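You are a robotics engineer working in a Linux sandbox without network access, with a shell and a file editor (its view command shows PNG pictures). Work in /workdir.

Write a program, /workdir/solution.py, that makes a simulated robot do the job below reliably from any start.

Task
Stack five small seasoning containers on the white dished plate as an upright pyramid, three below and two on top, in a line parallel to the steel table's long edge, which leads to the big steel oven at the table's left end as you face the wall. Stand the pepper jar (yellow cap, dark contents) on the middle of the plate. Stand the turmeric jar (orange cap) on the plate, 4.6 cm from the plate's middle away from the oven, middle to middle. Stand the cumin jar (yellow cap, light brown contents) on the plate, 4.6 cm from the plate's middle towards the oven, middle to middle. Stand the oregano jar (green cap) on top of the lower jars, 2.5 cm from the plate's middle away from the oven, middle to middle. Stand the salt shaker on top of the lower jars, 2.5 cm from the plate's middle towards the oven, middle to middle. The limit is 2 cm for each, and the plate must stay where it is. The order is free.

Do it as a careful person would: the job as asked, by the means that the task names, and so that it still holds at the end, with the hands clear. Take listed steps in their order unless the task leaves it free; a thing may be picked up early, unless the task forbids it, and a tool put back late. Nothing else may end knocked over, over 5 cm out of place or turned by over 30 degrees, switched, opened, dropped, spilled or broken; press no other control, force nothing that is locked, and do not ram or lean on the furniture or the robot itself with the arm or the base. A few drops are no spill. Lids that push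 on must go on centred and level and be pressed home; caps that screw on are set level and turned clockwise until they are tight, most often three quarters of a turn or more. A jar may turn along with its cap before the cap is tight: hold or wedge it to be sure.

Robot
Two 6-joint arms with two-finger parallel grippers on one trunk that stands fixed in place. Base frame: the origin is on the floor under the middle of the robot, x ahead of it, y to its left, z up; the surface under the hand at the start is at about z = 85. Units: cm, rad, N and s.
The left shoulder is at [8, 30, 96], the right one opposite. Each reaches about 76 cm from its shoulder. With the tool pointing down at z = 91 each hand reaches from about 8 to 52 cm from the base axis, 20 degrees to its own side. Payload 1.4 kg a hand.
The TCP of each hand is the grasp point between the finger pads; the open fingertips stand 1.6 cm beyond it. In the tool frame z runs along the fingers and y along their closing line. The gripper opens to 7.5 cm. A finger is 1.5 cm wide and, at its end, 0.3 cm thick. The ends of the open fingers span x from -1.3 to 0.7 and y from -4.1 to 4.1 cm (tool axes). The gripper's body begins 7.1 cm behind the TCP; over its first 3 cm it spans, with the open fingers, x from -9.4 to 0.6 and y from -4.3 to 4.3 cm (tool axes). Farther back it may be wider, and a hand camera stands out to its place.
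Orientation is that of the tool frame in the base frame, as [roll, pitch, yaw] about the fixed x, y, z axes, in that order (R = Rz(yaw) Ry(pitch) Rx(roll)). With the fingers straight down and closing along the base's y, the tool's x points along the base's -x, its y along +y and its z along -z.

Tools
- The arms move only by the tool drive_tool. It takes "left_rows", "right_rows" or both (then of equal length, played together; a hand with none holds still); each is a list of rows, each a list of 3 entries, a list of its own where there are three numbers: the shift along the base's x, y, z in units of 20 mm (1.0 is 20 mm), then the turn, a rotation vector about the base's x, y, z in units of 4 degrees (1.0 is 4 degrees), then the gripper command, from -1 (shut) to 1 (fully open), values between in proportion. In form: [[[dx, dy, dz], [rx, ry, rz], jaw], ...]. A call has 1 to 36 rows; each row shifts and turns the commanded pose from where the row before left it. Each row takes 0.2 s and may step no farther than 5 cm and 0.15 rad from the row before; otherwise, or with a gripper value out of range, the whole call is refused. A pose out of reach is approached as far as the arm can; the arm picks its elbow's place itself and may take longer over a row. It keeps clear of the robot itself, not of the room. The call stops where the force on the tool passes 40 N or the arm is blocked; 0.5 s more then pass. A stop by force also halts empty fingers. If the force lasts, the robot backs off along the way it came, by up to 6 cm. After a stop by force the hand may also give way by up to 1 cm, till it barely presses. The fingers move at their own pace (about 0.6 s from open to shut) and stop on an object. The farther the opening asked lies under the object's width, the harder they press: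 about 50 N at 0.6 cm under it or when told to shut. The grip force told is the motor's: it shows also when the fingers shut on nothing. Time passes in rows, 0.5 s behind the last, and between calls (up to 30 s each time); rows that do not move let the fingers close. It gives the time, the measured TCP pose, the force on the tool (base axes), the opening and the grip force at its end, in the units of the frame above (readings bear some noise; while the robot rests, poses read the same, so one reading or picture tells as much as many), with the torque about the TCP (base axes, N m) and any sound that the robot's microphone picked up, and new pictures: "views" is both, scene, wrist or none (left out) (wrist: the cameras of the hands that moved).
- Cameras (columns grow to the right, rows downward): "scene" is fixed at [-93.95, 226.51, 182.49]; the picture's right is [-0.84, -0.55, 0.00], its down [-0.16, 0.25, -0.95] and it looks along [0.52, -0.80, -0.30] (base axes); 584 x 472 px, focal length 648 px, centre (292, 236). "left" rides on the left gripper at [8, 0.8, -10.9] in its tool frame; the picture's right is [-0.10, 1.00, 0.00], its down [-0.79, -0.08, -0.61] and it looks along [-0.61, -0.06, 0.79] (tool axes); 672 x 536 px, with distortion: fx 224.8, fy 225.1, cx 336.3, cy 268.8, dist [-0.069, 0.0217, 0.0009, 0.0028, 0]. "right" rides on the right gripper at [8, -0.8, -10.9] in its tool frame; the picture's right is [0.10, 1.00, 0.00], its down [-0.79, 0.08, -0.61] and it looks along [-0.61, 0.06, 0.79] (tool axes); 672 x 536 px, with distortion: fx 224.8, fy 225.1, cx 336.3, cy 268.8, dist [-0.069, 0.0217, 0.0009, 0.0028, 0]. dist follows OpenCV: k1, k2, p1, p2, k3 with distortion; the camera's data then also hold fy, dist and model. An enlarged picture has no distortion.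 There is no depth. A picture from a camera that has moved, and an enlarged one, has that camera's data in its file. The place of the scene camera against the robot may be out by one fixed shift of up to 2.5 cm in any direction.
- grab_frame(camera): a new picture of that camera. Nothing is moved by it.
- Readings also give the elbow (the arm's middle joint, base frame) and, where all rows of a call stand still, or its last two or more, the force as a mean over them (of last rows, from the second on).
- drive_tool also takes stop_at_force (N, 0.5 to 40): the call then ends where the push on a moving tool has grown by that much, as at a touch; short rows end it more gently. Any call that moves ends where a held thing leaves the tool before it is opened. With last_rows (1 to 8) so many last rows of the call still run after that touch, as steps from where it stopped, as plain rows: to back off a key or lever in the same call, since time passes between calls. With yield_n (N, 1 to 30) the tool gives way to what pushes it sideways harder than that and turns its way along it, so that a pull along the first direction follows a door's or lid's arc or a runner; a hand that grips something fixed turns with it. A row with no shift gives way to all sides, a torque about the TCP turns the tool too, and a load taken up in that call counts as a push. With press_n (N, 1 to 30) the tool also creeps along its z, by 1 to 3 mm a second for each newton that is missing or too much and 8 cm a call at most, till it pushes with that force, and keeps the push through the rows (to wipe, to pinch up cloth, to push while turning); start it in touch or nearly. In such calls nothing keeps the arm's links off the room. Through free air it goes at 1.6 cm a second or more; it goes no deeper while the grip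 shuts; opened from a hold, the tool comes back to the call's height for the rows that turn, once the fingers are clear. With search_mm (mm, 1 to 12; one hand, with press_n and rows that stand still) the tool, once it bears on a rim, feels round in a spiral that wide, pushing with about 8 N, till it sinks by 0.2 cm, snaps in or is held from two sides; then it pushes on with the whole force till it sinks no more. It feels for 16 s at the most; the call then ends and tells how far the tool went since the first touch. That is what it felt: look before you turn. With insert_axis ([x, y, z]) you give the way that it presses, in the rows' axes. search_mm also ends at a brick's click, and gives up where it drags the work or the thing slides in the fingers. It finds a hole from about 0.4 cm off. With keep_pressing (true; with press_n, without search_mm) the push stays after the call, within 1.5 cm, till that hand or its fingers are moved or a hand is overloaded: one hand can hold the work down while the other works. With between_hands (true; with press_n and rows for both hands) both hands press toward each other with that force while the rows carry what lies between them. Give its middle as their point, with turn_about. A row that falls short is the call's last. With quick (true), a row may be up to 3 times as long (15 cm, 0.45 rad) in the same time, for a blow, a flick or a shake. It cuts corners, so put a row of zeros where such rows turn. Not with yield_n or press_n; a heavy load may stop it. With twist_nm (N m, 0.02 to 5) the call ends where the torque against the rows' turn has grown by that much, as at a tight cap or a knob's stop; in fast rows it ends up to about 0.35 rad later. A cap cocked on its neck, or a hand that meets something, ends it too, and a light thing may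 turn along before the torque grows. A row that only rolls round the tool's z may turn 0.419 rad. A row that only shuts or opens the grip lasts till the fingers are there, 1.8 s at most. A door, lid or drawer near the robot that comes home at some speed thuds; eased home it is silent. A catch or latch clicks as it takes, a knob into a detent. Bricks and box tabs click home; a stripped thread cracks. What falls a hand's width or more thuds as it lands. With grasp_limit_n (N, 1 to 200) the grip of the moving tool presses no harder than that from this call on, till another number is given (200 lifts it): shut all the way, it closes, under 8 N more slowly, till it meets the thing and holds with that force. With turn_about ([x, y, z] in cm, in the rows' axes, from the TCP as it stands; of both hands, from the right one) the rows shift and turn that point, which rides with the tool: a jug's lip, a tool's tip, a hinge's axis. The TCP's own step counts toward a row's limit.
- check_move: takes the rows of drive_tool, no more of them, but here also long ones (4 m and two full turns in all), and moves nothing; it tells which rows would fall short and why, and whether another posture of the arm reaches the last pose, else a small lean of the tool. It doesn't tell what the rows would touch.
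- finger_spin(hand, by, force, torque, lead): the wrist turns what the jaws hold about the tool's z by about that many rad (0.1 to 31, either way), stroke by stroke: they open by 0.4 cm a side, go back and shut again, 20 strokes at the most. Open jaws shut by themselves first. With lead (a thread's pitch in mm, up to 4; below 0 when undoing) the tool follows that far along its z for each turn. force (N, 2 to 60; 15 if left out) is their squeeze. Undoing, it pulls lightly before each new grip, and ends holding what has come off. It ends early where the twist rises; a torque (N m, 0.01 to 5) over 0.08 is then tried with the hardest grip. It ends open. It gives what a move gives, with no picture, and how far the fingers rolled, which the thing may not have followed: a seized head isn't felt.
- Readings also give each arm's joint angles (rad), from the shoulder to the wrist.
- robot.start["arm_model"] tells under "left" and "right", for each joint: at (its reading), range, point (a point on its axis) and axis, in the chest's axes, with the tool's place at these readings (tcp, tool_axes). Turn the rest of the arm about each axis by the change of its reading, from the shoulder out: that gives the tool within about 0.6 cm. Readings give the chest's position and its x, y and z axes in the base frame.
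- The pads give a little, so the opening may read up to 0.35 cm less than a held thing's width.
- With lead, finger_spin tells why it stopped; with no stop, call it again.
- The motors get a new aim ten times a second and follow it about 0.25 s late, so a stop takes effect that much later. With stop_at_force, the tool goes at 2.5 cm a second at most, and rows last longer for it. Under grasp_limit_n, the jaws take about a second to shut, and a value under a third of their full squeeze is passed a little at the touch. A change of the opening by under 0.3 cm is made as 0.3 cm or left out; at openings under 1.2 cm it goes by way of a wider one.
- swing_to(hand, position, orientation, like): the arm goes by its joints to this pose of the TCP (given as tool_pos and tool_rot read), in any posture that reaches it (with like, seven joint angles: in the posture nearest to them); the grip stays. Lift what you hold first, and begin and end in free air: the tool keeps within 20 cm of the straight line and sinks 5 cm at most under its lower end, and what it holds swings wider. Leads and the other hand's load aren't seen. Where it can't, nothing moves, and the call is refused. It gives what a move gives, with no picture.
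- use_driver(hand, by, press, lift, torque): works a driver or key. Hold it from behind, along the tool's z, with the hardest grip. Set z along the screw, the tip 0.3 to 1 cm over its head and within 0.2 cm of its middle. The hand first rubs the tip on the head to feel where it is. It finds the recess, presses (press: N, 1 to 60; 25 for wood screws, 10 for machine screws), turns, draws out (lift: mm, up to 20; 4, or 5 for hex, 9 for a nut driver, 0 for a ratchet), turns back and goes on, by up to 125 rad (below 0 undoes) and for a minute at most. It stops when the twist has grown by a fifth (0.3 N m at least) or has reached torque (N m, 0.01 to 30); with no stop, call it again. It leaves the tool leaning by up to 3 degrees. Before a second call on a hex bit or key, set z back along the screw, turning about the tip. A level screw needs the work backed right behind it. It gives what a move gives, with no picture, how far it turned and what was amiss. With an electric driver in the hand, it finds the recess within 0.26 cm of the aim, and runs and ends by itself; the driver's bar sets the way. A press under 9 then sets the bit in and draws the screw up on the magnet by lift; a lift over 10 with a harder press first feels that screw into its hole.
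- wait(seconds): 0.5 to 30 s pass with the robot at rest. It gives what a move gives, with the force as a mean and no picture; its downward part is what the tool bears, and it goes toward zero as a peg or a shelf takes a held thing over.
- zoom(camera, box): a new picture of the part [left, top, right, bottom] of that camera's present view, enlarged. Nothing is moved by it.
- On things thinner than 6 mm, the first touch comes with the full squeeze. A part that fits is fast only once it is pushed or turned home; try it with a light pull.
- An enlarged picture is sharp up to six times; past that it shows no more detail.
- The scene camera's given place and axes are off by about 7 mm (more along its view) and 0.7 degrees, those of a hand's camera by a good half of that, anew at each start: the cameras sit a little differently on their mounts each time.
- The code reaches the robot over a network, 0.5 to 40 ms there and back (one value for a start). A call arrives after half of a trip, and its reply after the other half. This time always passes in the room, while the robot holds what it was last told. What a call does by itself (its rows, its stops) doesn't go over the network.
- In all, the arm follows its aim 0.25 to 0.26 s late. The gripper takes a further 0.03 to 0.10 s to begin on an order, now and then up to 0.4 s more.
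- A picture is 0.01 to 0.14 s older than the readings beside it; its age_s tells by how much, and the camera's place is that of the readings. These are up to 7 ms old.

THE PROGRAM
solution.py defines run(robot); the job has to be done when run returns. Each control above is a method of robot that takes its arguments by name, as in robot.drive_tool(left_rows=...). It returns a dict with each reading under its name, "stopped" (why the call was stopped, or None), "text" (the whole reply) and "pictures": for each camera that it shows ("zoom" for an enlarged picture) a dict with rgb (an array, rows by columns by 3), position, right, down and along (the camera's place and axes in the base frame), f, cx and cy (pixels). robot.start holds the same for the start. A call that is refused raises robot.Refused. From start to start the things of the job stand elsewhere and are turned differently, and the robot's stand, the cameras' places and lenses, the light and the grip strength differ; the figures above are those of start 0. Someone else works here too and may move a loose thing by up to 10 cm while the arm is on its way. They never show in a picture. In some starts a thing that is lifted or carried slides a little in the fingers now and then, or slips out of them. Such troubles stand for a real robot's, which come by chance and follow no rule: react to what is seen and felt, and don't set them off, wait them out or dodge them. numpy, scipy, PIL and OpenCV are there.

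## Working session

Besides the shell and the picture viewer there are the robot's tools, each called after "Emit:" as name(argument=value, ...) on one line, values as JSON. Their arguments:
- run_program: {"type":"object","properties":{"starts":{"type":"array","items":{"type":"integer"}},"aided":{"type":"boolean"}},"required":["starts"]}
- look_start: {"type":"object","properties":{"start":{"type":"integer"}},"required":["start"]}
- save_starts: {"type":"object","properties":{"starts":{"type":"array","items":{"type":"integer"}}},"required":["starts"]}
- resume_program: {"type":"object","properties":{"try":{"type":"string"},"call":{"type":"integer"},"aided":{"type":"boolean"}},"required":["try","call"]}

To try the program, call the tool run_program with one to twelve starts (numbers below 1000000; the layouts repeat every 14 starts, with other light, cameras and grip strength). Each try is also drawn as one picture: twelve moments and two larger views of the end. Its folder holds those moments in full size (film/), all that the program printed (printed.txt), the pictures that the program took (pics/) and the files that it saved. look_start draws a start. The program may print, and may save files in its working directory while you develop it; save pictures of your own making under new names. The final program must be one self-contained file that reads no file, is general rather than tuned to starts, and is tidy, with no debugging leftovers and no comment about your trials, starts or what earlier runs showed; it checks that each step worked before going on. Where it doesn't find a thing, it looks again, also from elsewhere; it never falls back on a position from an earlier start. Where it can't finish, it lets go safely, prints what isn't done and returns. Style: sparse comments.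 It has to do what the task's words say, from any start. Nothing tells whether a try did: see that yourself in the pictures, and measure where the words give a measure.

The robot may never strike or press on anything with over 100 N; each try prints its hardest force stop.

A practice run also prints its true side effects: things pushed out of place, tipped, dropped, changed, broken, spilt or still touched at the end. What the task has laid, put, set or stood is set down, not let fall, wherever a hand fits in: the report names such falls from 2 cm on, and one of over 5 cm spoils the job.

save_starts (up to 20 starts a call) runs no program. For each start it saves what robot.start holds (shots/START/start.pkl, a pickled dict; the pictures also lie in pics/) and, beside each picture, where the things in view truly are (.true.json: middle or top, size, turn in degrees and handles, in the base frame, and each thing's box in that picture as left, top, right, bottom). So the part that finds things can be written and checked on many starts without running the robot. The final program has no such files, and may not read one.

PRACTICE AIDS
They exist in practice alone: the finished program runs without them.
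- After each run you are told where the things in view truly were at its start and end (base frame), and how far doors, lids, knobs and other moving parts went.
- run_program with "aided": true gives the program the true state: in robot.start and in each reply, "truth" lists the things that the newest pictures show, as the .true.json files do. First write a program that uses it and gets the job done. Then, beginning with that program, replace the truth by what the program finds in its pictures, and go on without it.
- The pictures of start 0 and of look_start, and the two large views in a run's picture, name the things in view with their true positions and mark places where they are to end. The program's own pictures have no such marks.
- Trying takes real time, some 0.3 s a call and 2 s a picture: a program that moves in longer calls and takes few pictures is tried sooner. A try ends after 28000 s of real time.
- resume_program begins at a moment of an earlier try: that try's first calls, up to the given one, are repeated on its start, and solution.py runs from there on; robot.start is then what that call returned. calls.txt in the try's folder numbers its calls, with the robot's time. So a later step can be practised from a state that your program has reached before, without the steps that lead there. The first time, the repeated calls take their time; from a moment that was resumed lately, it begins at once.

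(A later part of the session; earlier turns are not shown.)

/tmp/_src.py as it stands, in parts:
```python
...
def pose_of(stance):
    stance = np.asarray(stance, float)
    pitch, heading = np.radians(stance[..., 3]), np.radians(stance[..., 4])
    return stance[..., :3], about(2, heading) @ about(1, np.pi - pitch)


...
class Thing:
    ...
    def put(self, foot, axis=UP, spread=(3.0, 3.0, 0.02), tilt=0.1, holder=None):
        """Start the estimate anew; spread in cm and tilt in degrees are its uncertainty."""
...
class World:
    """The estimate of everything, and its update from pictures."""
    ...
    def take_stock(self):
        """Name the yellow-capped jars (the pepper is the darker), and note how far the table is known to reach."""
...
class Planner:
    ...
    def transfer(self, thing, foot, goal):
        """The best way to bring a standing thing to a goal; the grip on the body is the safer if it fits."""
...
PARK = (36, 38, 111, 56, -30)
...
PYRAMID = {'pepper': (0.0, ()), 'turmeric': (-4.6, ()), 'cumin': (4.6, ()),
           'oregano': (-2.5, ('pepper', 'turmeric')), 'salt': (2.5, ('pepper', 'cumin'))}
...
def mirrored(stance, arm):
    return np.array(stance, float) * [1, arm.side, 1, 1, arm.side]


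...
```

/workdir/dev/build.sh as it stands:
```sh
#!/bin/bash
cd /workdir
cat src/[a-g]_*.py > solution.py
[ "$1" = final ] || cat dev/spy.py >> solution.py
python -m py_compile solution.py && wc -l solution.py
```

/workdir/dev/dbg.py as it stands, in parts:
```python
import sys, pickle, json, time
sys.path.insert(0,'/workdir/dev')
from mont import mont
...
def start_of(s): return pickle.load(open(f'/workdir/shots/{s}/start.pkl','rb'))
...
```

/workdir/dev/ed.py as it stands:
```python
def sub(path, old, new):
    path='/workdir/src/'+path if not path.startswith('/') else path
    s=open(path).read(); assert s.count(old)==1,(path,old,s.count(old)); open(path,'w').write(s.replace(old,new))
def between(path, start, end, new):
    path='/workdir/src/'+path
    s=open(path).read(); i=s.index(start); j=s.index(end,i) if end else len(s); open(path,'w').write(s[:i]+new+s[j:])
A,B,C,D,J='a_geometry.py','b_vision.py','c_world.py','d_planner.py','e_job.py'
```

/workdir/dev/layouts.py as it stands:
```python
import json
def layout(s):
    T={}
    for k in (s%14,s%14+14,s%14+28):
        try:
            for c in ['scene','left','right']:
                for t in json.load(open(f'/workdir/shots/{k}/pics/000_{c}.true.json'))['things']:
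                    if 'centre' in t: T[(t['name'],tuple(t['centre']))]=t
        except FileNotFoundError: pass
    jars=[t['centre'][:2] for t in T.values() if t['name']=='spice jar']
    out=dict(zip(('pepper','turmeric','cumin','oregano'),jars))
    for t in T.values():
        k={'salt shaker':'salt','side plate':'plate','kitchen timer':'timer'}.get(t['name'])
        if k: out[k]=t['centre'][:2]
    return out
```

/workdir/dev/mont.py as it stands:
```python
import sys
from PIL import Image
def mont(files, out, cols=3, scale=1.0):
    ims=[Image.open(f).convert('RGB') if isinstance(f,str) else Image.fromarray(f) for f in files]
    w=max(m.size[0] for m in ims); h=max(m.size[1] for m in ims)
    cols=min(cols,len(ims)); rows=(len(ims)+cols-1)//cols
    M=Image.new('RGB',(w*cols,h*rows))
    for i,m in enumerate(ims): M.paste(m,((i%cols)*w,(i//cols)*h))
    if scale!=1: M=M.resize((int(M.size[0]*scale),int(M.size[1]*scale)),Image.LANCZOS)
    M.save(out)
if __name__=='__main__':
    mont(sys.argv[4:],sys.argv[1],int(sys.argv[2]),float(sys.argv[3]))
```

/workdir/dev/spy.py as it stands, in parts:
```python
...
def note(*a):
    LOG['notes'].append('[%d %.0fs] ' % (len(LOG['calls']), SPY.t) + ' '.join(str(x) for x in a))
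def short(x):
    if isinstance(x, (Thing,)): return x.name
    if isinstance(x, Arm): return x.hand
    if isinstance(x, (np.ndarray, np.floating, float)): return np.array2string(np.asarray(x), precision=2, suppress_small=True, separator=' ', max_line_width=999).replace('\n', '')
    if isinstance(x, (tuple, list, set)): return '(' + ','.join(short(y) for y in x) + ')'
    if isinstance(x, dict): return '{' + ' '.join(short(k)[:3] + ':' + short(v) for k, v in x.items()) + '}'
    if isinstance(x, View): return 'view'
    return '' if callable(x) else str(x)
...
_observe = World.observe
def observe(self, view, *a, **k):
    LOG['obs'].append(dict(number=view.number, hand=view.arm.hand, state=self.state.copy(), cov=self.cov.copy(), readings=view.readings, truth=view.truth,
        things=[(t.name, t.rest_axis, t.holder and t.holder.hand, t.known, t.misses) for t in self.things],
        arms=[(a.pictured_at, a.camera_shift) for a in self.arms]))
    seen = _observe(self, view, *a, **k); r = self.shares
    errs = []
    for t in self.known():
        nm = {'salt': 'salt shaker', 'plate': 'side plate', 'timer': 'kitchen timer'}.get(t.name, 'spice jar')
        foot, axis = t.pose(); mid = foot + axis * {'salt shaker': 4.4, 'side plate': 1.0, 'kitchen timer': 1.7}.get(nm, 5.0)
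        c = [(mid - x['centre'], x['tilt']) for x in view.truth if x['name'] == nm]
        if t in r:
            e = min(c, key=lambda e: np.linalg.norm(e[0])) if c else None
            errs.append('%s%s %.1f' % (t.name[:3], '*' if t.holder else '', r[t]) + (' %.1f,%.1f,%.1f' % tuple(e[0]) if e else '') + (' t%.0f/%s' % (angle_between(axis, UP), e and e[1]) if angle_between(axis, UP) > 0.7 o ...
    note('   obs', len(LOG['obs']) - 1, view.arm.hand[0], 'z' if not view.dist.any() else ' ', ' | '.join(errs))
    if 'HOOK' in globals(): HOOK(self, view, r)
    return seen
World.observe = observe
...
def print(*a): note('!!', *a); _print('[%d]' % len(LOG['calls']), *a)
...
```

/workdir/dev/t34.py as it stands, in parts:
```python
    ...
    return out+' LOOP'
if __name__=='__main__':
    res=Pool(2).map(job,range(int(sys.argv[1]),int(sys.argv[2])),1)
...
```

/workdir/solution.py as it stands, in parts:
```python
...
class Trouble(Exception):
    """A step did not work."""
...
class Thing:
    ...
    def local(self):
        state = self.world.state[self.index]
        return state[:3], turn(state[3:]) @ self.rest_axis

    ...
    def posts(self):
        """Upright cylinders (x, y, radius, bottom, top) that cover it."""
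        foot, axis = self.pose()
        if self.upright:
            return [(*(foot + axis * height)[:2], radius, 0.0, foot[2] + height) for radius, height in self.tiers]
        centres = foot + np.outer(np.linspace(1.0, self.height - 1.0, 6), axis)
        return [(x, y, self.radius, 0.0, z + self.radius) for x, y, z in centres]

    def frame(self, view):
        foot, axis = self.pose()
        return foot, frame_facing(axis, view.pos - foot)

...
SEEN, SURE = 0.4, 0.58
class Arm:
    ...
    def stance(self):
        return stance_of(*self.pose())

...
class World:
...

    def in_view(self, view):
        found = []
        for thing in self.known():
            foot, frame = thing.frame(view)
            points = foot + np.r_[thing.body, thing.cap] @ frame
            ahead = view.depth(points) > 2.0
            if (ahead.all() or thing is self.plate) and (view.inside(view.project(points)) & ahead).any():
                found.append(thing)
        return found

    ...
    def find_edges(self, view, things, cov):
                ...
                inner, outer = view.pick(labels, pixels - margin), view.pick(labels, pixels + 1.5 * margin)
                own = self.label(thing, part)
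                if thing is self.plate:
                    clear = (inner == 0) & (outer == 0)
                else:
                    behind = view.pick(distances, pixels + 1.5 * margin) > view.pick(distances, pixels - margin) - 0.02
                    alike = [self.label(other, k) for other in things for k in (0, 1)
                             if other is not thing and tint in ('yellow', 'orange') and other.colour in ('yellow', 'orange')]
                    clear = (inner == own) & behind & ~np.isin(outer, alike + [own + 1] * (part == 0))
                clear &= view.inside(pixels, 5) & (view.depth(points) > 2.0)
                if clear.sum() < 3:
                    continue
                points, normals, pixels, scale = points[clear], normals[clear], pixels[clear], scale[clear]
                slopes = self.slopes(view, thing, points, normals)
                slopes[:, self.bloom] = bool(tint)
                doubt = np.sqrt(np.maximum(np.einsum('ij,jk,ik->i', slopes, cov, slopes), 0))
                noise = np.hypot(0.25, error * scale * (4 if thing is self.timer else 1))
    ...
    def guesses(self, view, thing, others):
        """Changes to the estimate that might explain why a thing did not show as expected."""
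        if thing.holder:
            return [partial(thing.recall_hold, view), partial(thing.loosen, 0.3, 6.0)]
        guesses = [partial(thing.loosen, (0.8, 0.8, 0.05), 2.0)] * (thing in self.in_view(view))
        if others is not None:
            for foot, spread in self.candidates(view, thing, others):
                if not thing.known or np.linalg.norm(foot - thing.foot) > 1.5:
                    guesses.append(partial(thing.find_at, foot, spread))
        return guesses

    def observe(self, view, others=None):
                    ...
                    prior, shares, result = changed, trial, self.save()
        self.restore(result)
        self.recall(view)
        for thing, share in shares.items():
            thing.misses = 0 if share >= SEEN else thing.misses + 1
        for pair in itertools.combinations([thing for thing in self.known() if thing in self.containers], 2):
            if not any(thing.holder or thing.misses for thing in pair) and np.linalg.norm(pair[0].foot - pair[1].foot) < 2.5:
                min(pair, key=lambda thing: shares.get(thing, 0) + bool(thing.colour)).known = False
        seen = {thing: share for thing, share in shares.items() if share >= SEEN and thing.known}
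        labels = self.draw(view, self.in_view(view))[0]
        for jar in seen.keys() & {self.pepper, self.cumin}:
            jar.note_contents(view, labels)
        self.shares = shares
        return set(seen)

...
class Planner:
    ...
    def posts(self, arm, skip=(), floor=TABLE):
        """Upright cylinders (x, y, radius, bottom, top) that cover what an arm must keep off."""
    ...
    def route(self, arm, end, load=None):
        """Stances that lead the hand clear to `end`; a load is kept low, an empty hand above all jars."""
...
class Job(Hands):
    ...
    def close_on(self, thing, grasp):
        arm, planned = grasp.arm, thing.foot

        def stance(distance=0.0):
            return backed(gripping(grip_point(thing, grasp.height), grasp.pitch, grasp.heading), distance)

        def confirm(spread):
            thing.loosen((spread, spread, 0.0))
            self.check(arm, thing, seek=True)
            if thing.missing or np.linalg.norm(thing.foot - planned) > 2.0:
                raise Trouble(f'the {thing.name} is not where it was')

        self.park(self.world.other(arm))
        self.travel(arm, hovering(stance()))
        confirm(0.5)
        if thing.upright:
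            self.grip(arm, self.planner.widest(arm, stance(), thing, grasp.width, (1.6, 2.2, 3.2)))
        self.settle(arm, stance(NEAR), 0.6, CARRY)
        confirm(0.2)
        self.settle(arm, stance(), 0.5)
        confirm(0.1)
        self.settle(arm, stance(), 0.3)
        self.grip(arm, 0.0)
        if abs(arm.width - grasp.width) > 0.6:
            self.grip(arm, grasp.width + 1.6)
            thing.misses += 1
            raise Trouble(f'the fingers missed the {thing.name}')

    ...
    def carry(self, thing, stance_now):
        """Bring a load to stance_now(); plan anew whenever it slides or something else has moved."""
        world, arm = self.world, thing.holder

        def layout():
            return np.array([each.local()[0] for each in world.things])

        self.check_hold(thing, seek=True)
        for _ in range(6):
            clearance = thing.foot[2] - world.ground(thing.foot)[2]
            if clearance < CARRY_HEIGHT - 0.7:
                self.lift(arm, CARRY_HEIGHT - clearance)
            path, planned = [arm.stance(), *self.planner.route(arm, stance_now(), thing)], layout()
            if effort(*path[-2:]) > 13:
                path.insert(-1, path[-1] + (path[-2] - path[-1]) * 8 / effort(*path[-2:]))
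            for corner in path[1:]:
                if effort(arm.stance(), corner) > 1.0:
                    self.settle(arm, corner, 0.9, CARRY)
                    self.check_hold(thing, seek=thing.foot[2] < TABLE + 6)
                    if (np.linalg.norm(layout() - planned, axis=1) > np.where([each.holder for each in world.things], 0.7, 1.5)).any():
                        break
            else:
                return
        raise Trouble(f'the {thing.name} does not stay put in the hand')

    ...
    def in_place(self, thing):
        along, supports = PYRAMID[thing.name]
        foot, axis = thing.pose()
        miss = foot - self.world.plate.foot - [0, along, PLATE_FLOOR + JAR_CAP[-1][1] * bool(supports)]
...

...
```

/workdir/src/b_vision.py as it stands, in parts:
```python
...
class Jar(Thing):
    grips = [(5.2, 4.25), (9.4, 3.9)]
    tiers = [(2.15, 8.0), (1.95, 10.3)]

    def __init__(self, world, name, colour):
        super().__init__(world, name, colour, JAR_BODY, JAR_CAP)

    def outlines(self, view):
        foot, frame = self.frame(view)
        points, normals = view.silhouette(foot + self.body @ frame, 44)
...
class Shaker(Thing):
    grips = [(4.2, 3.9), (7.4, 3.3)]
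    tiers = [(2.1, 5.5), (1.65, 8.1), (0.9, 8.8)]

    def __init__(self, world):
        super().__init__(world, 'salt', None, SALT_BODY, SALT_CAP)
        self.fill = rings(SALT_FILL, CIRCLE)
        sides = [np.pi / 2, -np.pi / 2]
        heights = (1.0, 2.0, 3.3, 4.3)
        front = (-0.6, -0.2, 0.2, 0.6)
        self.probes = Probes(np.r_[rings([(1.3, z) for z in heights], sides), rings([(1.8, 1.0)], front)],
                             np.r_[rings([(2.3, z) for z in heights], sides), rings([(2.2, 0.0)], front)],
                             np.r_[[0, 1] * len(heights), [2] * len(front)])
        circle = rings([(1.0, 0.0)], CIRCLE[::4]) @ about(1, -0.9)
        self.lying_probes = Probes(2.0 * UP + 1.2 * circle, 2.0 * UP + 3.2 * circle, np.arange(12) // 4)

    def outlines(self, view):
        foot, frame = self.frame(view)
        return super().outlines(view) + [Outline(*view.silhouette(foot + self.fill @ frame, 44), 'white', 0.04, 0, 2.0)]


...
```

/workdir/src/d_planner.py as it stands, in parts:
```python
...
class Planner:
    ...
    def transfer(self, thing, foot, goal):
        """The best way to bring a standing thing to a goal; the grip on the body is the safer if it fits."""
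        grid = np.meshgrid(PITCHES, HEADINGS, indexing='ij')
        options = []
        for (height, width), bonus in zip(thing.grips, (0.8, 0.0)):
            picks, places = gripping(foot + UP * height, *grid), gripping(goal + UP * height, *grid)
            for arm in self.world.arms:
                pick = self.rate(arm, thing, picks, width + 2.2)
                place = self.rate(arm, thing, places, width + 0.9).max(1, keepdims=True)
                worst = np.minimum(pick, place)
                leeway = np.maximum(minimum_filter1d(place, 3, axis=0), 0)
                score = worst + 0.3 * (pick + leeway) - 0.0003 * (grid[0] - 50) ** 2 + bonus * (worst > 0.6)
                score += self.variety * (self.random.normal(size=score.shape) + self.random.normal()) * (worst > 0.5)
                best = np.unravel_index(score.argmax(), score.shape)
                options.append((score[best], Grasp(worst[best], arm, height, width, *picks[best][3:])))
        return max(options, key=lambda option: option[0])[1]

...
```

```bash
cd /workdir; grep -E "stand_up|righting|find_lying|!!|>> pick|SLIDE" runs/022_start0/notes.txt | cut -c1-200; grep -E "SOUND|stop" runs/022_start0/notes.txt | head; awk '/stand_up \(salt\)/{c++} c>=1' runs/022_start0/notes.txt | grep drive | head -52 | cut -c1-130
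```

```text
[24 161s]    find_lying oregano False ([47.43 11.27 87.15],[-0.83  0.55 -0.01])
[24 161s]    find_lying salt False ([39.76 43.5  87.07],[ 0.93  0.35 -0.05])
[24 161s] >> stand_up (oregano)
[24 161s]    righting (oregano) -> ((0.58,left,5.2,4.25,50.,-30.),[ 52.93   3.8   90.2  -40.    90.  ])
[58 255s]    find_lying oregano False ([53.47  3.11 84.99],[0. 0. 1.])
[58 255s] >> stand_up (salt)
[58 255s]    righting (salt) -> ((0.18,left,4.2,3.9,34.,20.),[ 43.78 -11.22  87.3   34.   -70.  ])
[88 330s]    find_lying salt False ([42.64 -7.97 87.06],[ 0.36 -0.93 -0.04])
[88 330s] >> stand_up (salt)
[88 330s]    righting (salt) -> ((0.4,right,4.2,3.9,50.,80.),[ 43.85  -8.27  89.2  -40.   -90.  ])
[121 434s]    find_lying salt False ([44.29 -7.93 85.01],[-0. -0.  1.])
[121 434s] >> pick (pepper,(1.33,left,5.2,4.25,47.,-36.))
[156 480s] >> pick (turmeric,(1.08,right,9.4,3.9,75.,42.))
[194 533s] >> pick (cumin,(0.91,left,5.2,4.25,47.,12.))
[234 583s] >> pick (oregano,(1.34,left,5.2,4.25,51.,-30.))
[270 626s] >> pick (salt,(0.69,left,4.2,3.9,51.,-42.))
[310 680s] !! The pyramid stands.
[59 260s]       drive r 14 [ 35.98 -38.02 111.02  56.3   29.64] w 7.49 0.1 ('salt', 93) F [-0.3, 3.9, -0.8]  
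[60 262s]       drive l 8 [ 37.14  42.56 102.57  34.21  19.81] w 7.49 0.1 ('salt', 93) F [-0.6, -0.1, 2.5]  
[62 266s]       drive l 16 [39.88 43.92 90.58 33.77 20.2 ] w 7.49 0.0 ('salt', 93) F [1.5, 0.5, 3.1]  
[64 268s]       drive l 11 [43.32 44.57 87.37 33.8  19.8 ] w 7.49 0.1 ('salt', 93) F [-4.0, -0.8, 0.1]  
[66 271s]       drive l 2 [43.39 44.82 87.4  34.2  20.  ] w 3.7 29.3 ('salt', 93) F [-3.5, -1.2, -0.3]  
[67 273s]       drive l 8 [42.83 44.67 90.15 32.69 20.12] w 3.7 29.3 ('salt', 95) F [0.6, 0.5, -3.4]  
[68 274s]       drive l 3 [43.21 44.78 90.95 33.72 20.07] w 3.7 29.7 ('salt', 94) F [-0.4, 0.4, -3.4]  
[69 278s]       drive l 17 [ 37.73  42.73 102.65  34.87  19.75] w 3.7 29.2 ('salt', 92) F [-3.1, -2.1, -6.8]  
[71 293s]       drive l 68 [ 41.74  -4.72 102.48  34.26 -69.69] w 3.7 29.5 ('salt', 94) F [-4.6, 4.6, -4.4]  
[72 297s]       drive l 17 [ 43.69 -11.28  91.82  34.05 -70.25] w 3.7 29.3 ('salt', 94) F [-8.4, 10.1, -3.2]  
[73 300s]       drive l 11 [ 44.   -11.7   87.81  35.1  -70.15] w 3.7 29.3 ('salt', 93) F [6.4, -5.6, 5.4]  
[74 301s]       drive l 3 [ 44.04 -11.65  87.82  35.61 -70.19] w 3.7 29.4 ('salt', 93) F [4.1, -4.2, 5.7]  
[75 302s]       drive l 2 [ 44.08 -11.61  87.9   35.73 -70.07] w 5.31 0.0 ('salt', 93) F [0.6, -0.8, 0.5]  
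[76 305s]       drive l 11 [ 42.19  -7.52  89.52  33.4  -70.6 ] w 5.31 0.0 ('salt', 93) F [7.4, -7.1, -0.4]  
[77 307s]       drive l 8 [ 41.95  -5.67 103.44  36.87 -69.98] w 5.31 0.1 ('salt', 93) F [-1.8, 1.6, -1.5]  
[78 308s]       drive l 2 [ 42.    -5.59 103.43  36.87 -69.94] w 7.49 0.0 ('salt', 93) F [-0.2, -0.7, 0.5]  
[79 315s]       drive l 31 [ 37.48  42.49 102.11  33.91  19.96] w 7.49 0.1 ('salt', 93) F [2.4, 0.9, 1.1]  
[80 316s]       drive l 2 [ 37.48  42.49 102.11  33.91  19.96] w 7.49 0.1 ('salt', 93) F [2.6, -0.2, 0.7]  
[81 317s]       drive r 2 [ 36.02 -38.07 111.05  56.26  29.88] w 7.49 0.0 ('salt', 93) F [-0.3, 2.4, -2.5]  
[82 321s]       drive l 19 [ 35.98  38.19 110.82  55.98 -29.55] w 7.49 0.1 ('salt', 93) F [-0.8, -4.0, -3.6]  
[85 326s]       drive l 14 [ 35.01  35.97 112.13  40.62   4.79] w 7.49 0.1 ('salt', 93) F [-2.6, 0.2, -5.0]  
[87 330s]       drive r 14 [ 34.99 -36.05 112.04  40.17  -4.63] w 7.49 0.2 ('salt', 93) F [-3.1, -0.6, -2.5]  
[89 339s]       drive l 14 [ 36.01  38.03 110.94  55.71 -29.66] w 7.49 0.1 ('salt', 93) F [-0.7, -2.3, -2.2]  
[90 345s]       drive r 29 [ 42.94 -18.62 102.69  49.98  79.27] w 7.49 0.1 ('salt', 93) F [-3.6, 0.3, -2.3]  
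[92 349s]       drive r 16 [ 43.87 -15.73  90.68  50.39  80.53] w 7.49 0.0 ('salt', 93) F [0.3, -0.9, 2.2]  
[94 352s]       drive r 11 [ 44.43 -12.15  87.13  49.95  79.78] w 7.49 0.0 ('salt', 93) F [0.1, -0.2, 1.4]  
[96 354s]       drive r 2 [ 44.37 -12.07  86.93  49.61  79.79] w 3.8 28.0 ('salt', 93) F [-0.6, -0.4, 0.5]  
[97 356s]       drive r 8 [ 44.14 -12.15  90.14  48.92  79.66] w 3.8 27.7 ('salt', 92) F [-0.3, -0.4, -2.8]  
[98 361s]       drive r 18 [ 43.46 -18.47 102.38  49.44  79.78] w 3.8 28.1 ('salt', 93) F [-0.4, 0.4, -3.2]  
[103 392s]       drive r 145 [ 44.1  -14.83 102.72 -37.11 -88.43] w 3.8 27.7 ('salt', 7) F [-2.7, 0.7, -2.0]  
[104 396s]       drive r 15 [ 43.77  -8.2   93.78 -39.99 -90.17] w 3.8 27.5 ('salt', 6) F [-0.6, -1.7, 1.3]  
[105 399s]       drive r 11 [ 43.9   -8.03  89.49 -41.05 -90.13] w 3.8 28.3 ('salt', 6) F [-2.2, -0.6, 1.2]  
[106 400s]       drive r 3 [ 43.88  -7.98  89.48 -41.06 -90.13] w 3.8 28.1 ('salt', 6) F [0.1, -0.8, 2.5]  
[107 401s]       drive r 2 [ 43.74  -8.07  89.   -40.43 -90.18] w 5.28 0.1 F [-2.6, -1.9, 1.0]  
[108 404s]       drive r 11 [ 43.65 -11.97  91.89 -39.68 -89.87] w 5.28 0.0 F [1.5, 1.0, -2.0]  
[109 406s]       drive r 7 [ 43.97 -14.45 102.5  -40.27 -90.48] w 5.28 0.0 F [-0.5, 1.0, -3.0]  
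[110 407s]       drive r 2 [ 43.98 -14.46 102.54 -40.44 -90.42] w 7.49 0.1 F [0.5, 0.9, -1.8]  
[112 421s]       drive r 64 [ 43.24 -18.64 102.61  48.64  80.56] w 7.49 0.1 F [4.0, -1.3, 0.0]  
[113 422s]       drive l 2 [ 36.03  37.93 110.96  55.59 -29.54] w 7.49 0.1 F [0.1, -3.0, -2.1]  
[114 422s]       drive r 2 [ 43.24 -18.64 102.6   48.64  80.56] w 7.49 0.1 F [2.8, -1.2, 0.5]  
[115 427s]       drive r 18 [ 35.91 -37.99 111.49  56.23  30.16] w 7.49 0.2 F [0.7, 2.6, -3.0]  
[118 430s]       drive l 14 [ 35.03  36.16 112.11  40.67   5.01] w 7.49 0.1 F [-1.5, 0.0, -3.3]  
[120 434s]       drive r 14 [ 35.1  -35.97 111.64  38.85  -4.59] w 7.49 0.0 F [-2.3, 0.5, -3.0]  
[122 438s]       drive r 14 [ 35.93 -38.08 111.01  55.64  29.41] w 7.49 0.1 F [-0.8, 3.1, -3.9]  
[123 442s]       drive l 16 [ 38.06   9.44 102.16  46.17 -35.87] w 7.49 0.2 F [-2.1, 3.3, -1.8]  
[125 443s]       drive l 2 [ 38.07   9.46 101.99  45.96 -36.07] w 7.49 0.1 F [-1.9, 2.1, -2.3]  
[126 446s]       drive l 12 [ 40.59   7.91  93.99  47.54 -36.14] w 7.49 0.0 F [0.2, -0.2, 3.0]  
[127 447s]       drive l 2 [ 40.41   8.03  93.3   47.24 -35.96] w 7.49 0.1 F [0.3, 0.5, 2.0]  
[129 450s]       drive l 11 [ 43.37   5.91  90.26  47.1  -36.22] w 7.49 0.1 F [-2.9, 3.1, 0.2]  
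[131 452s]       drive l 2 [ 43.53   5.88  90.27  47.08 -35.76] w 4.22 29.8 F [-2.3, 3.5, 0.5]  
[132 454s]       drive l 6 [ 42.97   6.17  91.45  45.07 -35.75] w 4.22 29.6 F [-1.1, 1.2, -4.6]  
[133 455s]       drive l 4 [ 43.54   5.9   92.46  46.96 -35.56] w 4.22 30.1 F [0.1, 0.5, -4.0]  
```

```bash
cd /workdir; cat > dev/t36.py <<'EOF'
# offline: which grips the planner picks in each layout
import sys; sys.path.insert(0,'/workdir/dev')
from dbg import *
from layouts import layout
from multiprocessing import Pool
def job(s):
    W=World(start_of(s)); P=Planner(W)
    for k,v in layout(s).items(): getattr(W,k).put(np.r_[v,85.])
    W.pepper.shades,W.cumin.shades=(0,),(1,); W.take_stock()
    for a in W.arms: a.read=pose_of(mirrored(PARK,a))
    out='%2d '%s
    for name,(al,sup) in PYRAMID.items():
        t=getattr(W,name); goal=W.plate.foot+[0,al+.2*np.sign(al),.62+10.3*bool(sup)]
        G=P.transfer(t,t.foot,goal); out+='| %s %s %s%.1f r%.2f p%d h%-3d'%(name[:3],G.arm.hand[0],'*' if G.height>7.2 else '+' if G.height>5.25 else ' ',G.height,G.rating,G.pitch,G.heading)
        t.put(goal)
    return out
if __name__=='__main__':
    res=Pool(2).map(job,range(14),1)
    print('\n'.join(res)); print('cap',sum(r.count('*') for r in res),'mid',sum(r.count('+') for r in res))
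EOF
time python dev/t36.py
```

```text
 0 | pep l  5.2 r1.32 p51 h-24| tur r *9.4 r0.71 p71 h24 | cum l *9.4 r0.98 p43 h12 | ore l  5.2 r1.35 p51 h-24| sal l  4.2 r1.12 p51 h18 
 1 | pep l  5.2 r1.24 p51 h-42| tur r *9.4 r0.75 p75 h6  | cum l  5.2 r1.07 p59 h12 | ore l  5.2 r1.32 p51 h-36| sal l  4.2 r1.11 p51 h0  
 2 | pep r  5.2 r1.32 p47 h24 | tur r  5.2 r1.29 p51 h6  | cum l  5.2 r1.30 p51 h-6 | ore r  5.2 r0.63 p59 h24 | sal l  4.2 r1.27 p51 h0  
 3 | pep l  5.2 r1.32 p47 h-42| tur r  5.2 r1.22 p51 h0  | cum l  5.2 r1.22 p51 h12 | ore r  5.2 r1.24 p55 h12 | sal l  4.2 r1.27 p51 h6  
 4 | pep l  5.2 r0.67 p59 h-48| tur r *9.4 r0.98 p75 h6  | cum l  5.2 r0.64 p59 h-6 | ore r *9.4 r1.12 p75 h12 | sal l *7.4 r1.01 p67 h0  
 5 | pep r  5.2 r1.22 p51 h-42| tur r  5.2 r1.19 p55 h6  | cum l  5.2 r0.88 p43 h0  | ore r *9.4 r1.08 p71 h18 | sal l  4.2 r1.10 p55 h-6 
 6 | pep r  5.2 r1.33 p47 h12 | tur r  5.2 r1.21 p51 h-6 | cum l  5.2 r1.15 p51 h-18| ore r  5.2 r1.34 p51 h0  | sal l  4.2 r1.10 p55 h-6 
 7 | pep r  5.2 r1.30 p47 h24 | tur r  5.2 r1.28 p51 h24 | cum l  5.2 r1.22 p51 h0  | ore l  5.2 r1.05 p51 h-48| sal l  4.2 r1.25 p51 h12 
 8 | pep r  5.2 r1.37 p47 h-12| tur r  5.2 r1.11 p51 h-12| cum l  5.2 r0.79 p47 h-48| ore r  5.2 r1.37 p51 h0  | sal r  4.2 r0.65 p51 h36 
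 9 | pep l  5.2 r1.32 p47 h-36| tur r  5.2 r1.07 p55 h0  | cum l  5.2 r1.10 p51 h12 | ore r  5.2 r1.08 p59 h12 | sal l  4.2 r1.09 p55 h6  
10 | pep r  5.2 r1.35 p47 h-6 | tur r  5.2 r1.08 p55 h-18| cum l  5.2 r0.97 p59 h-24| ore r *9.4 r1.21 p71 h0  | sal l  4.2 r0.63 p59 h-24
11 | pep r  5.2 r1.36 p47 h0  | tur r  5.2 r1.11 p51 h-6 | cum l  5.2 r1.03 p55 h-42| ore r  5.2 r1.37 p51 h6  | sal l  4.2 r0.78 p55 h-30
12 | pep l  5.2 r1.33 p47 h-30| tur r *9.4 r0.95 p75 h36 | cum l  5.2 r0.93 p59 h18 | ore l  5.2 r0.97 p59 h6  | sal l  4.2 r1.12 p51 h30 
13 | pep l  5.2 r1.33 p43 h-36| tur r  5.2 r1.00 p59 h-30| cum l  5.2 r0.82 p47 h-18| ore r  5.2 r1.26 p55 h6  | sal l  4.2 r1.26 p51 h0  
cap 9 mid 0
real	0m6.995s
user	0m12.609s
sys	0m0.384s
```

```bash
cd /workdir; cp -r src /tmp/src_022; cat > /tmp/e1.py <<'EOF'
import sys; sys.path.insert(0,'/workdir/dev')
from ed import *
sub(B,"grips = [(5.2, 4.25), (9.4, 3.9)]","grips = [(5.2, 4.25), (6.7, 4.25), (9.4, 3.9)]")
sub(B,"grips = [(4.2, 3.9), (7.4, 3.3)]","grips = [(4.2, 3.9), (5.3, 3.7), (7.4, 3.3)]")
sub(D,"zip(thing.grips, (0.8, 0.0))","zip(thing.grips, (1.2, 0.7, 0.0))")
EOF
python /tmp/e1.py; python dev/t36.py
```

```text
 0 | pep l  5.2 r1.32 p51 h-24| tur r *9.4 r0.71 p71 h24 | cum l +6.7 r0.62 p39 h12 | ore l  5.2 r1.35 p51 h-24| sal l  4.2 r1.12 p51 h18 
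 1 | pep l  5.2 r1.24 p51 h-42| tur r *9.4 r0.75 p75 h6  | cum l  5.2 r1.07 p59 h12 | ore l  5.2 r1.32 p51 h-36| sal l  4.2 r1.11 p51 h0  
 2 | pep r  5.2 r1.32 p47 h24 | tur r  5.2 r1.29 p51 h6  | cum l  5.2 r1.30 p51 h-6 | ore r  5.2 r0.63 p59 h24 | sal l  4.2 r1.27 p51 h0  
 3 | pep l  5.2 r1.32 p47 h-42| tur r  5.2 r1.22 p51 h0  | cum l  5.2 r1.22 p51 h12 | ore r  5.2 r1.24 p55 h12 | sal l  4.2 r1.27 p51 h6  
 4 | pep l  5.2 r0.67 p59 h-48| tur r +6.7 r0.74 p67 h6  | cum l  5.2 r0.64 p59 h-6 | ore r +6.7 r0.91 p67 h12 | sal l +5.3 r0.71 p63 h0  
 5 | pep r  5.2 r1.22 p51 h-42| tur r  5.2 r1.19 p55 h6  | cum l  5.2 r0.88 p43 h0  | ore r +6.7 r0.69 p67 h18 | sal l  4.2 r1.10 p55 h-6 
 6 | pep r  5.2 r1.33 p47 h12 | tur r  5.2 r1.21 p51 h-6 | cum l  5.2 r1.15 p51 h-18| ore r  5.2 r1.34 p51 h0  | sal l  4.2 r1.10 p55 h-6 
 7 | pep r  5.2 r1.30 p47 h24 | tur r  5.2 r1.28 p51 h24 | cum l  5.2 r1.22 p51 h0  | ore l  5.2 r1.05 p51 h-48| sal l  4.2 r1.25 p51 h12 
 8 | pep r  5.2 r1.37 p47 h-12| tur r  5.2 r1.11 p51 h-12| cum l  5.2 r0.79 p47 h-48| ore r  5.2 r1.37 p51 h0  | sal r  4.2 r0.65 p51 h36 
 9 | pep l  5.2 r1.32 p47 h-36| tur r  5.2 r1.07 p55 h0  | cum l  5.2 r1.10 p51 h12 | ore r  5.2 r1.08 p59 h12 | sal l  4.2 r1.09 p55 h6  
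10 | pep r  5.2 r1.35 p47 h-6 | tur r  5.2 r1.08 p55 h-18| cum l  5.2 r0.97 p59 h-24| ore r +6.7 r0.82 p67 h0  | sal l  4.2 r0.63 p59 h-24
11 | pep r  5.2 r1.36 p47 h0  | tur r  5.2 r1.11 p51 h-6 | cum l  5.2 r1.03 p55 h-42| ore r  5.2 r1.37 p51 h6  | sal l  4.2 r0.78 p55 h-30
12 | pep l  5.2 r1.33 p47 h-30| tur r *9.4 r0.95 p75 h36 | cum l  5.2 r0.93 p59 h18 | ore l  5.2 r0.97 p59 h6  | sal l  4.2 r1.12 p51 h30 
13 | pep l  5.2 r1.33 p43 h-36| tur r  5.2 r1.00 p59 h-30| cum l  5.2 r0.82 p47 h-18| ore r  5.2 r1.26 p55 h6  | sal l  4.2 r1.26 p51 h0  
cap 3 mid 6
```

```bash
cd /workdir; cat > /tmp/q.py <<'EOF'
import glob,re,collections
C=collections.Counter(); N=collections.Counter()
for f in sorted(glob.glob('runs/01[56]_*/notes.txt')):
    phase='survey';k=0
    for l in open(f):
        if '>> pick' in l: phase='pick';k=0
        elif '>> place' in l: phase='place';k=0
        elif '>> release' in l: phase='after';k=0
        if ' obs ' in l:
            k+=1; key=(phase,min(k,4) if phase!='survey' else 0); N[key]+=1
            low=[m for m in re.findall(r'(\w{3}\*?) (\d\.\d) ',l) if float(m[1])<0.4 and m[0]!='obs']
            if low and phase!='survey':
                C[key]+=1
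                if phase=='pick': print(f[5:18],l[:150].rstrip())
for k in sorted(N): print(k,C[k],N[k])
EOF
python /tmp/q.py; python -m pyflakes --version
```

```text
('after', 1) 1 124
('after', 2) 0 123
('after', 3) 0 24
('after', 4) 0 24
('pick', 1) 0 125
('pick', 2) 0 125
('pick', 3) 0 125
('place', 1) 1 129
('place', 2) 6 124
('place', 3) 1 124
('place', 4) 13 946
('survey', 0) 0 288
python3.13: No module named pyflakes
```

```bash
cd /workdir; cat > /tmp/e1.py <<'EOF'
import sys; sys.path.insert(0,'/workdir/dev')
from ed import *
sub(C,"""    def in_view(self, view):""","""    def layout(self):
        return {thing: thing.local()[0].copy() for thing in self.things if not thing.missing}

    @staticmethod
    def changed(layout):
        \"\"\"The things that have gone missing, been moved, or slid in the fingers since a layout was noted.\"\"\"
        return [thing for thing, foot in layout.items()
                if thing.missing or np.linalg.norm(thing.local()[0] - foot) > (0.7 if thing.holder else 1.8)]

    def in_view(self, view):""")
sub(J,"""        arm, planned = grasp.arm, thing.foot

""","""        arm, layout = grasp.arm, self.world.layout()

""")
sub(J,"""            if thing.missing or np.linalg.norm(thing.foot - planned) > 2.0:
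                raise Trouble(f'the {thing.name} is not where it was')
""","""            if changed := self.world.changed(layout):
                raise Trouble(f'the {changed[0].name} is not where it was')
""")
sub(J,"""        world, arm = self.world, thing.holder

        def layout():
            return np.array([each.local()[0] for each in world.things])

""","""        world, arm = self.world, thing.holder
""")
sub(J,"path, planned = [arm.stance(), *self.planner.route(arm, stance_now(), thing)], layout()","path, layout = [arm.stance(), *self.planner.route(arm, stance_now(), thing)], world.layout()")
sub(J,"if (np.linalg.norm(layout() - planned, axis=1) > np.where([each.holder for each in world.things], 0.7, 1.5)).any():","if world.changed(layout):")
sub(C,"""        self.shares = shares
        return set(seen)""","""        return seen""")
sub(C,"""        seen = {thing: share for thing, share in shares.items() if share >= SEEN and thing.known}
""","""        seen = {thing for thing, share in shares.items() if share >= SEEN and thing.known}
""")
sub(C,"for jar in seen.keys() & {","for jar in seen & {")
sub(C,"guesses = [partial(thing.loosen, (0.8, 0.8, 0.05), 2.0)] * (thing in self.in_view(view))","guesses = [partial(thing.loosen, (0.8, 0.8, 0.05), 2.0)] if thing in self.in_view(view) else []")
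sub(C,"alike + [own + 1] * (part == 0))","alike if part else alike + [own + 1])")
sub('/workdir/dev/spy.py',"    seen = _observe(self, view, *a, **k); r = self.shares\n","""    got = {}
    def prof(frame, event, arg):
        if event == 'return' and frame.f_code is _observe.__code__: got.update(frame.f_locals['shares'])
    def tr(frame, event, arg):
        if frame.f_code is _observe.__code__: frame.f_trace_lines = False; return lambda f, e, a: prof(f, e, a)
    sys.settrace(tr)
    try: seen = _observe(self, view, *a, **k)
    finally: sys.settrace(None)
    r = got
""")
EOF
python /tmp/e1.py
cat > dev/x_moved.py <<'EOF'

# Practice: make the program believe a loose thing is elsewhere, as if it had been moved after planning.
_advance = Job.advance
DONE = set()
def advance(self, thing):
    W = self.world
    rng = np.random.default_rng(int(abs(W.state).sum() * 1e4))
    if thing.name not in DONE:
        DONE.add(thing.name)
        loose = [t for t in W.containers if not self.in_place(t) and t is not thing] + [W.timer] * W.timer.known
        loose.sort(key=lambda t: np.linalg.norm(t.foot - thing.foot))
        victim = thing if rng.random() < 0.6 or not loose else loose[0]
        for _ in range(100):
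            a = rng.uniform(0, 6.3); d = rng.uniform(2.5, 10) * np.array([np.cos(a), np.sin(a), 0]); p = victim.foot + d
            if 40 < p[0] < 70 and all(np.hypot(p[0] - x, p[1] - y) > r + victim.radius + 1.5 for x, y, r, *_ in self.planner.posts(None, [victim])[1:]):
                W.state[victim.index][:3] += d; note('MOVED', victim.name, short(-d), 'target', thing.name); break
    return _advance(self, thing)
Job.advance = advance
EOF
dev/build.sh; cat dev/x_moved.py >> solution.py
```

```text
1873 solution.py
```

Emit:
run_program(starts=[140,144,145,150,152,147], aided=true)

```text
start 140: the program ran to its end; ended at 331 s after 225 calls; force stops 0; side effects: none; picture: runs/023_start140/film.png
truly, at the start (base frame, cm): spice jar middle [44.0, 4.5, 90.0], turned -90.0 degrees; side plate middle [53.3, 25.6, 86.0], turned -90.0 degrees; spice jar middle [59.0, -4.0, 90.0], turned 7.0 degrees; spice jar middle [62.8, 40.6, 90.0], turned -97.0 degrees; spice jar middle [51.2, 8.2, 90.0], turned -87.0 degrees; steel table top top [56.6, 45.0, 85.0], turned -90.0 degrees; salt shaker middle [42.5, 43.3, 89.4], turned 77.0 degrees; lid middle [51.2, 8.2, 94.4], turned -87.0 degrees; lid middle [62.8, 40.6, 94.4], turned -97.0 degrees; lid middle [44.0, 4.5, 94.4], turned -90.0 degrees; dial middle [68.0, 22.5, 89.8], turned to 0.0 degrees (shut 0.0, open 355.0); kitchen timer middle [68.0, 22.5, 86.7], turned -90.0 degrees; lid middle [59.0, -4.0, 94.4], turned 7.0 degrees
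truly, at the end (base frame, cm): spice jar middle [53.4, 25.7, 90.6], turned -81.0 degrees; side plate middle [53.3, 25.6, 86.0], turned -90.0 degrees; spice jar middle [53.1, 20.9, 90.6], turned 73.0 degrees; spice jar middle [53.4, 30.2, 90.6], turned -169.0 degrees; spice jar middle [53.4, 23.1, 101.0], turned -75.0 degrees; steel table top top [56.6, 45.0, 85.0], turned -90.0 degrees; salt shaker middle [53.5, 28.3, 100.4], turned -6.0 degrees; lid middle [53.4, 23.1, 105.4], turned -75.0 degrees; lid middle [53.4, 30.2, 95.1], turned -169.0 degrees; lid middle [53.4, 25.7, 95.1], turned -81.0 degrees; lid middle [53.1, 20.9, 95.1], turned 73.0 degrees; dial middle [68.0, 22.5, 89.8], turned to 0.0 degrees (shut 0.0, open 355.0); kitchen timer middle [68.0, 22.5, 86.7], turned -90.0 degrees
truly, parts that move: dial turns from 0 (shut) to 355 (open) degrees: 0 at the start, 0 to 0 on the way, 0 at the end
[20] the pepper is not where it was
[61] the turmeric is not where it was
[104] the timer is not where it was
[145] the oregano is not where it was
[225] The pyramid stands.

start 144: the program ran to its end; ended at 356 s after 255 calls; force stops 0; side effects: none; picture: runs/023_start144/film.png
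truly, at the start (base frame, cm): spice jar middle [50.1, -23.4, 90.0], turned -7.0 degrees; side plate middle [66.5, 3.7, 86.0], turned -90.0 degrees; spice jar middle [61.0, -23.0, 90.0], turned -90.0 degrees; spice jar middle [65.0, 21.5, 90.0], turned -91.0 degrees; spice jar middle [70.1, -18.1, 90.0], turned -180.0 degrees; steel table top top [51.6, 45.0, 85.0], turned -90.0 degrees; salt shaker middle [67.7, 30.3, 89.4], turned 15.0 degrees; lid middle [65.0, 21.5, 94.4], turned -91.0 degrees; lid middle [61.0, -23.0, 94.4], turned -90.0 degrees; lid middle [70.1, -18.1, 94.4], turned -180.0 degrees
truly, at the end (base frame, cm): spice jar middle [66.7, 3.9, 90.6], turned 18.0 degrees; side plate middle [66.5, 3.7, 86.0], turned -90.0 degrees; spice jar middle [66.7, -1.0, 90.6], turned -18.0 degrees; spice jar middle [67.2, 8.8, 90.6], turned -90.0 degrees; spice jar middle [67.2, 1.2, 101.0], turned 168.0 degrees; steel table top top [51.6, 45.0, 85.0], turned -90.0 degrees; salt shaker middle [67.0, 6.5, 100.4], turned 3.0 degrees
truly, parts that move: dial turns from 0 (shut) to 355 (open) degrees: 0 at the start, 0 to 0 on the way, 0 at the end
[20] the pepper is not where it was
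[65] the turmeric is not where it was
[106] the cumin is not where it was
[120] the cumin has to be taken anew
[177] the oregano is not where it was
[255] The pyramid stands.

start 145: the program ran to its end; ended at 378 s after 265 calls; force stops 0; side effects: none; picture: runs/023_start145/film.png
truly, at the start (base frame, cm): spice jar middle [56.1, -17.0, 90.0], turned -97.0 degrees; side plate middle [57.5, 3.0, 86.0], turned -90.0 degrees; spice jar middle [57.5, -23.0, 90.0], turned -90.0 degrees; spice jar middle [65.3, 28.3, 90.0], turned -179.0 degrees; spice jar middle [74.9, -11.1, 90.0], turned -163.0 degrees; salt shaker middle [59.3, 26.9, 89.4], turned 178.0 degrees; lid middle [57.5, -23.0, 94.4], turned -90.0 degrees; lid middle [56.1, -17.0, 94.4], turned -97.0 degrees; lid middle [65.3, 28.3, 94.4], turned -179.0 degrees; lid middle [74.9, -11.1, 94.4], turned -163.0 degrees
truly, at the end (base frame, cm): spice jar middle [57.7, 3.3, 90.6], turned -31.0 degrees; side plate middle [57.5, 3.0, 86.0], turned -90.0 degrees; spice jar middle [57.4, -1.4, 90.6], turned -7.0 degrees; spice jar middle [57.7, 8.2, 90.6], turned 91.0 degrees; spice jar middle [57.7, 0.7, 101.0], turned -152.0 degrees; steel table top top [71.6, 45.0, 85.0], turned -90.0 degrees; salt shaker middle [57.8, 5.7, 100.4], turned 98.0 degrees; lid middle [57.7, 8.2, 95.1], turned 91.0 degrees; lid middle [57.7, 0.7, 105.4], turned -152.0 degrees; lid middle [57.7, 3.3, 95.1], turned -31.0 degrees
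truly, parts that move: dial turns from 0 (shut) to 355 (open) degrees: 0 at the start, 0 to 0 on the way, 0 at the end
[20] the pepper is not where it was
[62] the oregano is not where it was
[107] the cumin is not where it was
[190] the salt is not where it was
[206] the salt has to be taken anew
[265] The pyramid stands.

start 150: the program ran to its end; ended at 325 s after 219 calls; force stops 0; side effects: none; picture: runs/023_start150/film.png
truly, at the start (base frame, cm): spice jar middle [53.8, -34.6, 90.0], turned 179.0 degrees; side plate middle [59.7, -8.5, 86.0], turned -90.0 degrees; spice jar middle [66.5, -49.4, 90.0], turned 90.0 degrees; spice jar middle [69.3, 5.2, 90.0], turned 91.0 degrees; spice jar middle [76.9, -28.3, 90.0], turned 24.0 degrees; steel table top top [66.6, 45.0, 85.0], turned -90.0 degrees; salt shaker middle [47.6, 10.0, 89.4], turned 97.0 degrees; lid middle [53.8, -34.6, 94.4], turned 179.0 degrees; lid middle [69.3, 5.2, 94.4], turned 91.0 degrees; lid middle [66.5, -49.4, 94.4], turned 90.0 degrees; box lid middle [77.6, 33.0, 72.0], turned -90.0 degrees
truly, at the end (base frame, cm): spice jar middle [59.6, -8.3, 90.6], turned -147.0 degrees; side plate middle [59.7, -8.5, 86.0], turned -90.0 degrees; spice jar middle [59.8, -13.1, 90.6], turned 179.0 degrees; spice jar middle [59.6, -3.4, 90.6], turned 39.0 degrees; spice jar middle [59.8, -10.9, 101.0], turned 35.0 degrees; steel table top top [66.6, 45.0, 85.0], turned -90.0 degrees; salt shaker middle [59.5, -5.9, 100.4], turned 43.0 degrees; lid middle [59.8, -10.9, 105.4], turned 35.0 degrees; lid middle [59.8, -13.1, 95.1], turned 179.0 degrees; lid middle [59.6, -8.3, 95.1], turned -147.0 degrees; lid middle [59.6, -3.4, 95.1], turned 39.0 degrees
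truly, parts that move: dial turns from 0 (shut) to 355 (open) degrees: 0 at the start, 0 to 0 on the way, 0 at the end
[20] the pepper is not where it was
[58] the turmeric is not where it was
[131] the oregano is not where it was
[177] the salt is not where it was
[219] The pyramid stands.

start 152: the program ran to its end; ended at 337 s after 225 calls; force stops 0; side effects: none; picture: runs/023_start152/film.png
truly, at the start (base frame, cm): spice jar middle [47.0, 2.5, 90.0], turned 171.0 degrees; side plate middle [56.0, 25.0, 86.0], turned -90.0 degrees; spice jar middle [53.0, 1.6, 90.0], turned -90.0 degrees; spice jar middle [61.0, 47.6, 90.0], turned -90.0 degrees; spice jar middle [70.0, 11.7, 90.0], turned 177.0 degrees; salt shaker middle [46.1, 52.0, 89.4], turned 103.0 degrees; lid middle [61.0, 47.6, 94.4], turned -90.0 degrees; lid middle [47.0, 2.5, 94.4], turned 171.0 degrees; lid middle [53.0, 1.6, 94.4], turned -90.0 degrees; dial middle [73.0, 29.6, 89.8], turned to 0.0 degrees (shut 0.0, open 355.0); kitchen timer middle [73.0, 29.6, 86.7], turned -90.0 degrees; lid middle [70.0, 11.7, 94.4], turned 177.0 degrees
truly, at the end (base frame, cm): spice jar middle [56.1, 25.1, 90.6], turned -164.0 degrees; side plate middle [56.0, 25.0, 86.0], turned -90.0 degrees; spice jar middle [56.3, 20.2, 90.6], turned -18.0 degrees; spice jar middle [56.0, 29.8, 90.6], turned -174.0 degrees; spice jar middle [56.1, 22.6, 101.0], turned 171.0 degrees; steel table top top [61.6, 50.0, 85.0], turned -90.0 degrees; salt shaker middle [56.0, 27.6, 100.4], turned 25.0 degrees; lid middle [56.1, 22.6, 105.4], turned 171.0 degrees; lid middle [56.0, 29.8, 95.1], turned -174.0 degrees; lid middle [56.1, 25.1, 95.1], turned -164.0 degrees; lid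 middle [56.3, 20.2, 95.1], turned -18.0 degrees; dial middle [73.0, 29.6, 89.8], turned to 0.0 degrees (shut 0.0, open 355.0)
truly, parts that move: dial turns from 0 (shut) to 355 (open) degrees: 0 at the start, 0 to 0 on the way, 0 at the end
[20] the pepper is not where it was
[58] the turmeric is not where it was
[99] the cumin is not where it was
[142] the oregano is not where it was
[185] the salt is not where it was
[225] The pyramid stands.

start 147: the program ran to its end; ended at 335 s after 222 calls; force stops 0; side effects: none; picture: runs/023_start147/film.png
truly, at the start (base frame, cm): spice jar middle [41.6, -14.7, 90.0], turned -89.0 degrees; side plate middle [44.7, 13.6, 86.0], turned -90.0 degrees; spice jar middle [53.5, -9.0, 90.0], turned -3.0 degrees; spice jar middle [63.6, 29.4, 90.0], turned -91.0 degrees; spice jar middle [63.3, 6.9, 90.0], turned 5.0 degrees; steel table top top [56.6, 45.0, 85.0], turned -90.0 degrees; salt shaker middle [46.7, 38.6, 89.4], turned 22.0 degrees; lid middle [41.6, -14.7, 94.4], turned -89.0 degrees; lid middle [63.6, 29.4, 94.4], turned -91.0 degrees; lid middle [53.5, -9.0, 94.4], turned -3.0 degrees; dial middle [68.0, 16.2, 89.8], turned to 0.0 degrees (shut 0.0, open 355.0); kitchen timer middle [68.0, 16.2, 86.7], turned -90.0 degrees; box lid middle [67.6, 33.0, 72.0], turned -90.0 degrees; lid middle [63.3, 6.9, 94.4], turned 5.0 degrees; box lid middle [67.6, -11.0, 72.0], turned -90.0 degrees
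truly, at the end (base frame, cm): spice jar middle [44.8, 13.5, 90.6], turned -28.0 degrees; side plate middle [44.7, 13.6, 86.0], turned -90.0 degrees; spice jar middle [44.7, 9.1, 90.6], turned 57.0 degrees; spice jar middle [44.9, 18.2, 90.6], turned -163.0 degrees; spice jar middle [44.9, 11.4, 101.0], turned 23.0 degrees; steel table top top [56.6, 45.0, 85.0], turned -90.0 degrees; salt shaker middle [44.8, 15.9, 100.4], turned -67.0 degrees; lid middle [44.9, 18.2, 95.1], turned -163.0 degrees; lid middle [44.9, 11.4, 105.4], turned 23.0 degrees; lid middle [44.8, 13.5, 95.1], turned -28.0 degrees; lid middle [44.7, 9.1, 95.1], turned 57.0 degrees; dial middle [68.0, 16.2, 89.8], turned to 0.0 degrees (shut 0.0, open 355.0)
truly, parts that move: dial turns from 0 (shut) to 355 (open) degrees: 0 at the start, 0 to 0 on the way, 0 at the end
[20] the turmeric is not where it was
[58] the turmeric is not where it was
[97] the cumin is not where it was
[140] the oregano is not where it was
[180] the salt is not where it was
[222] The pyramid stands.
```

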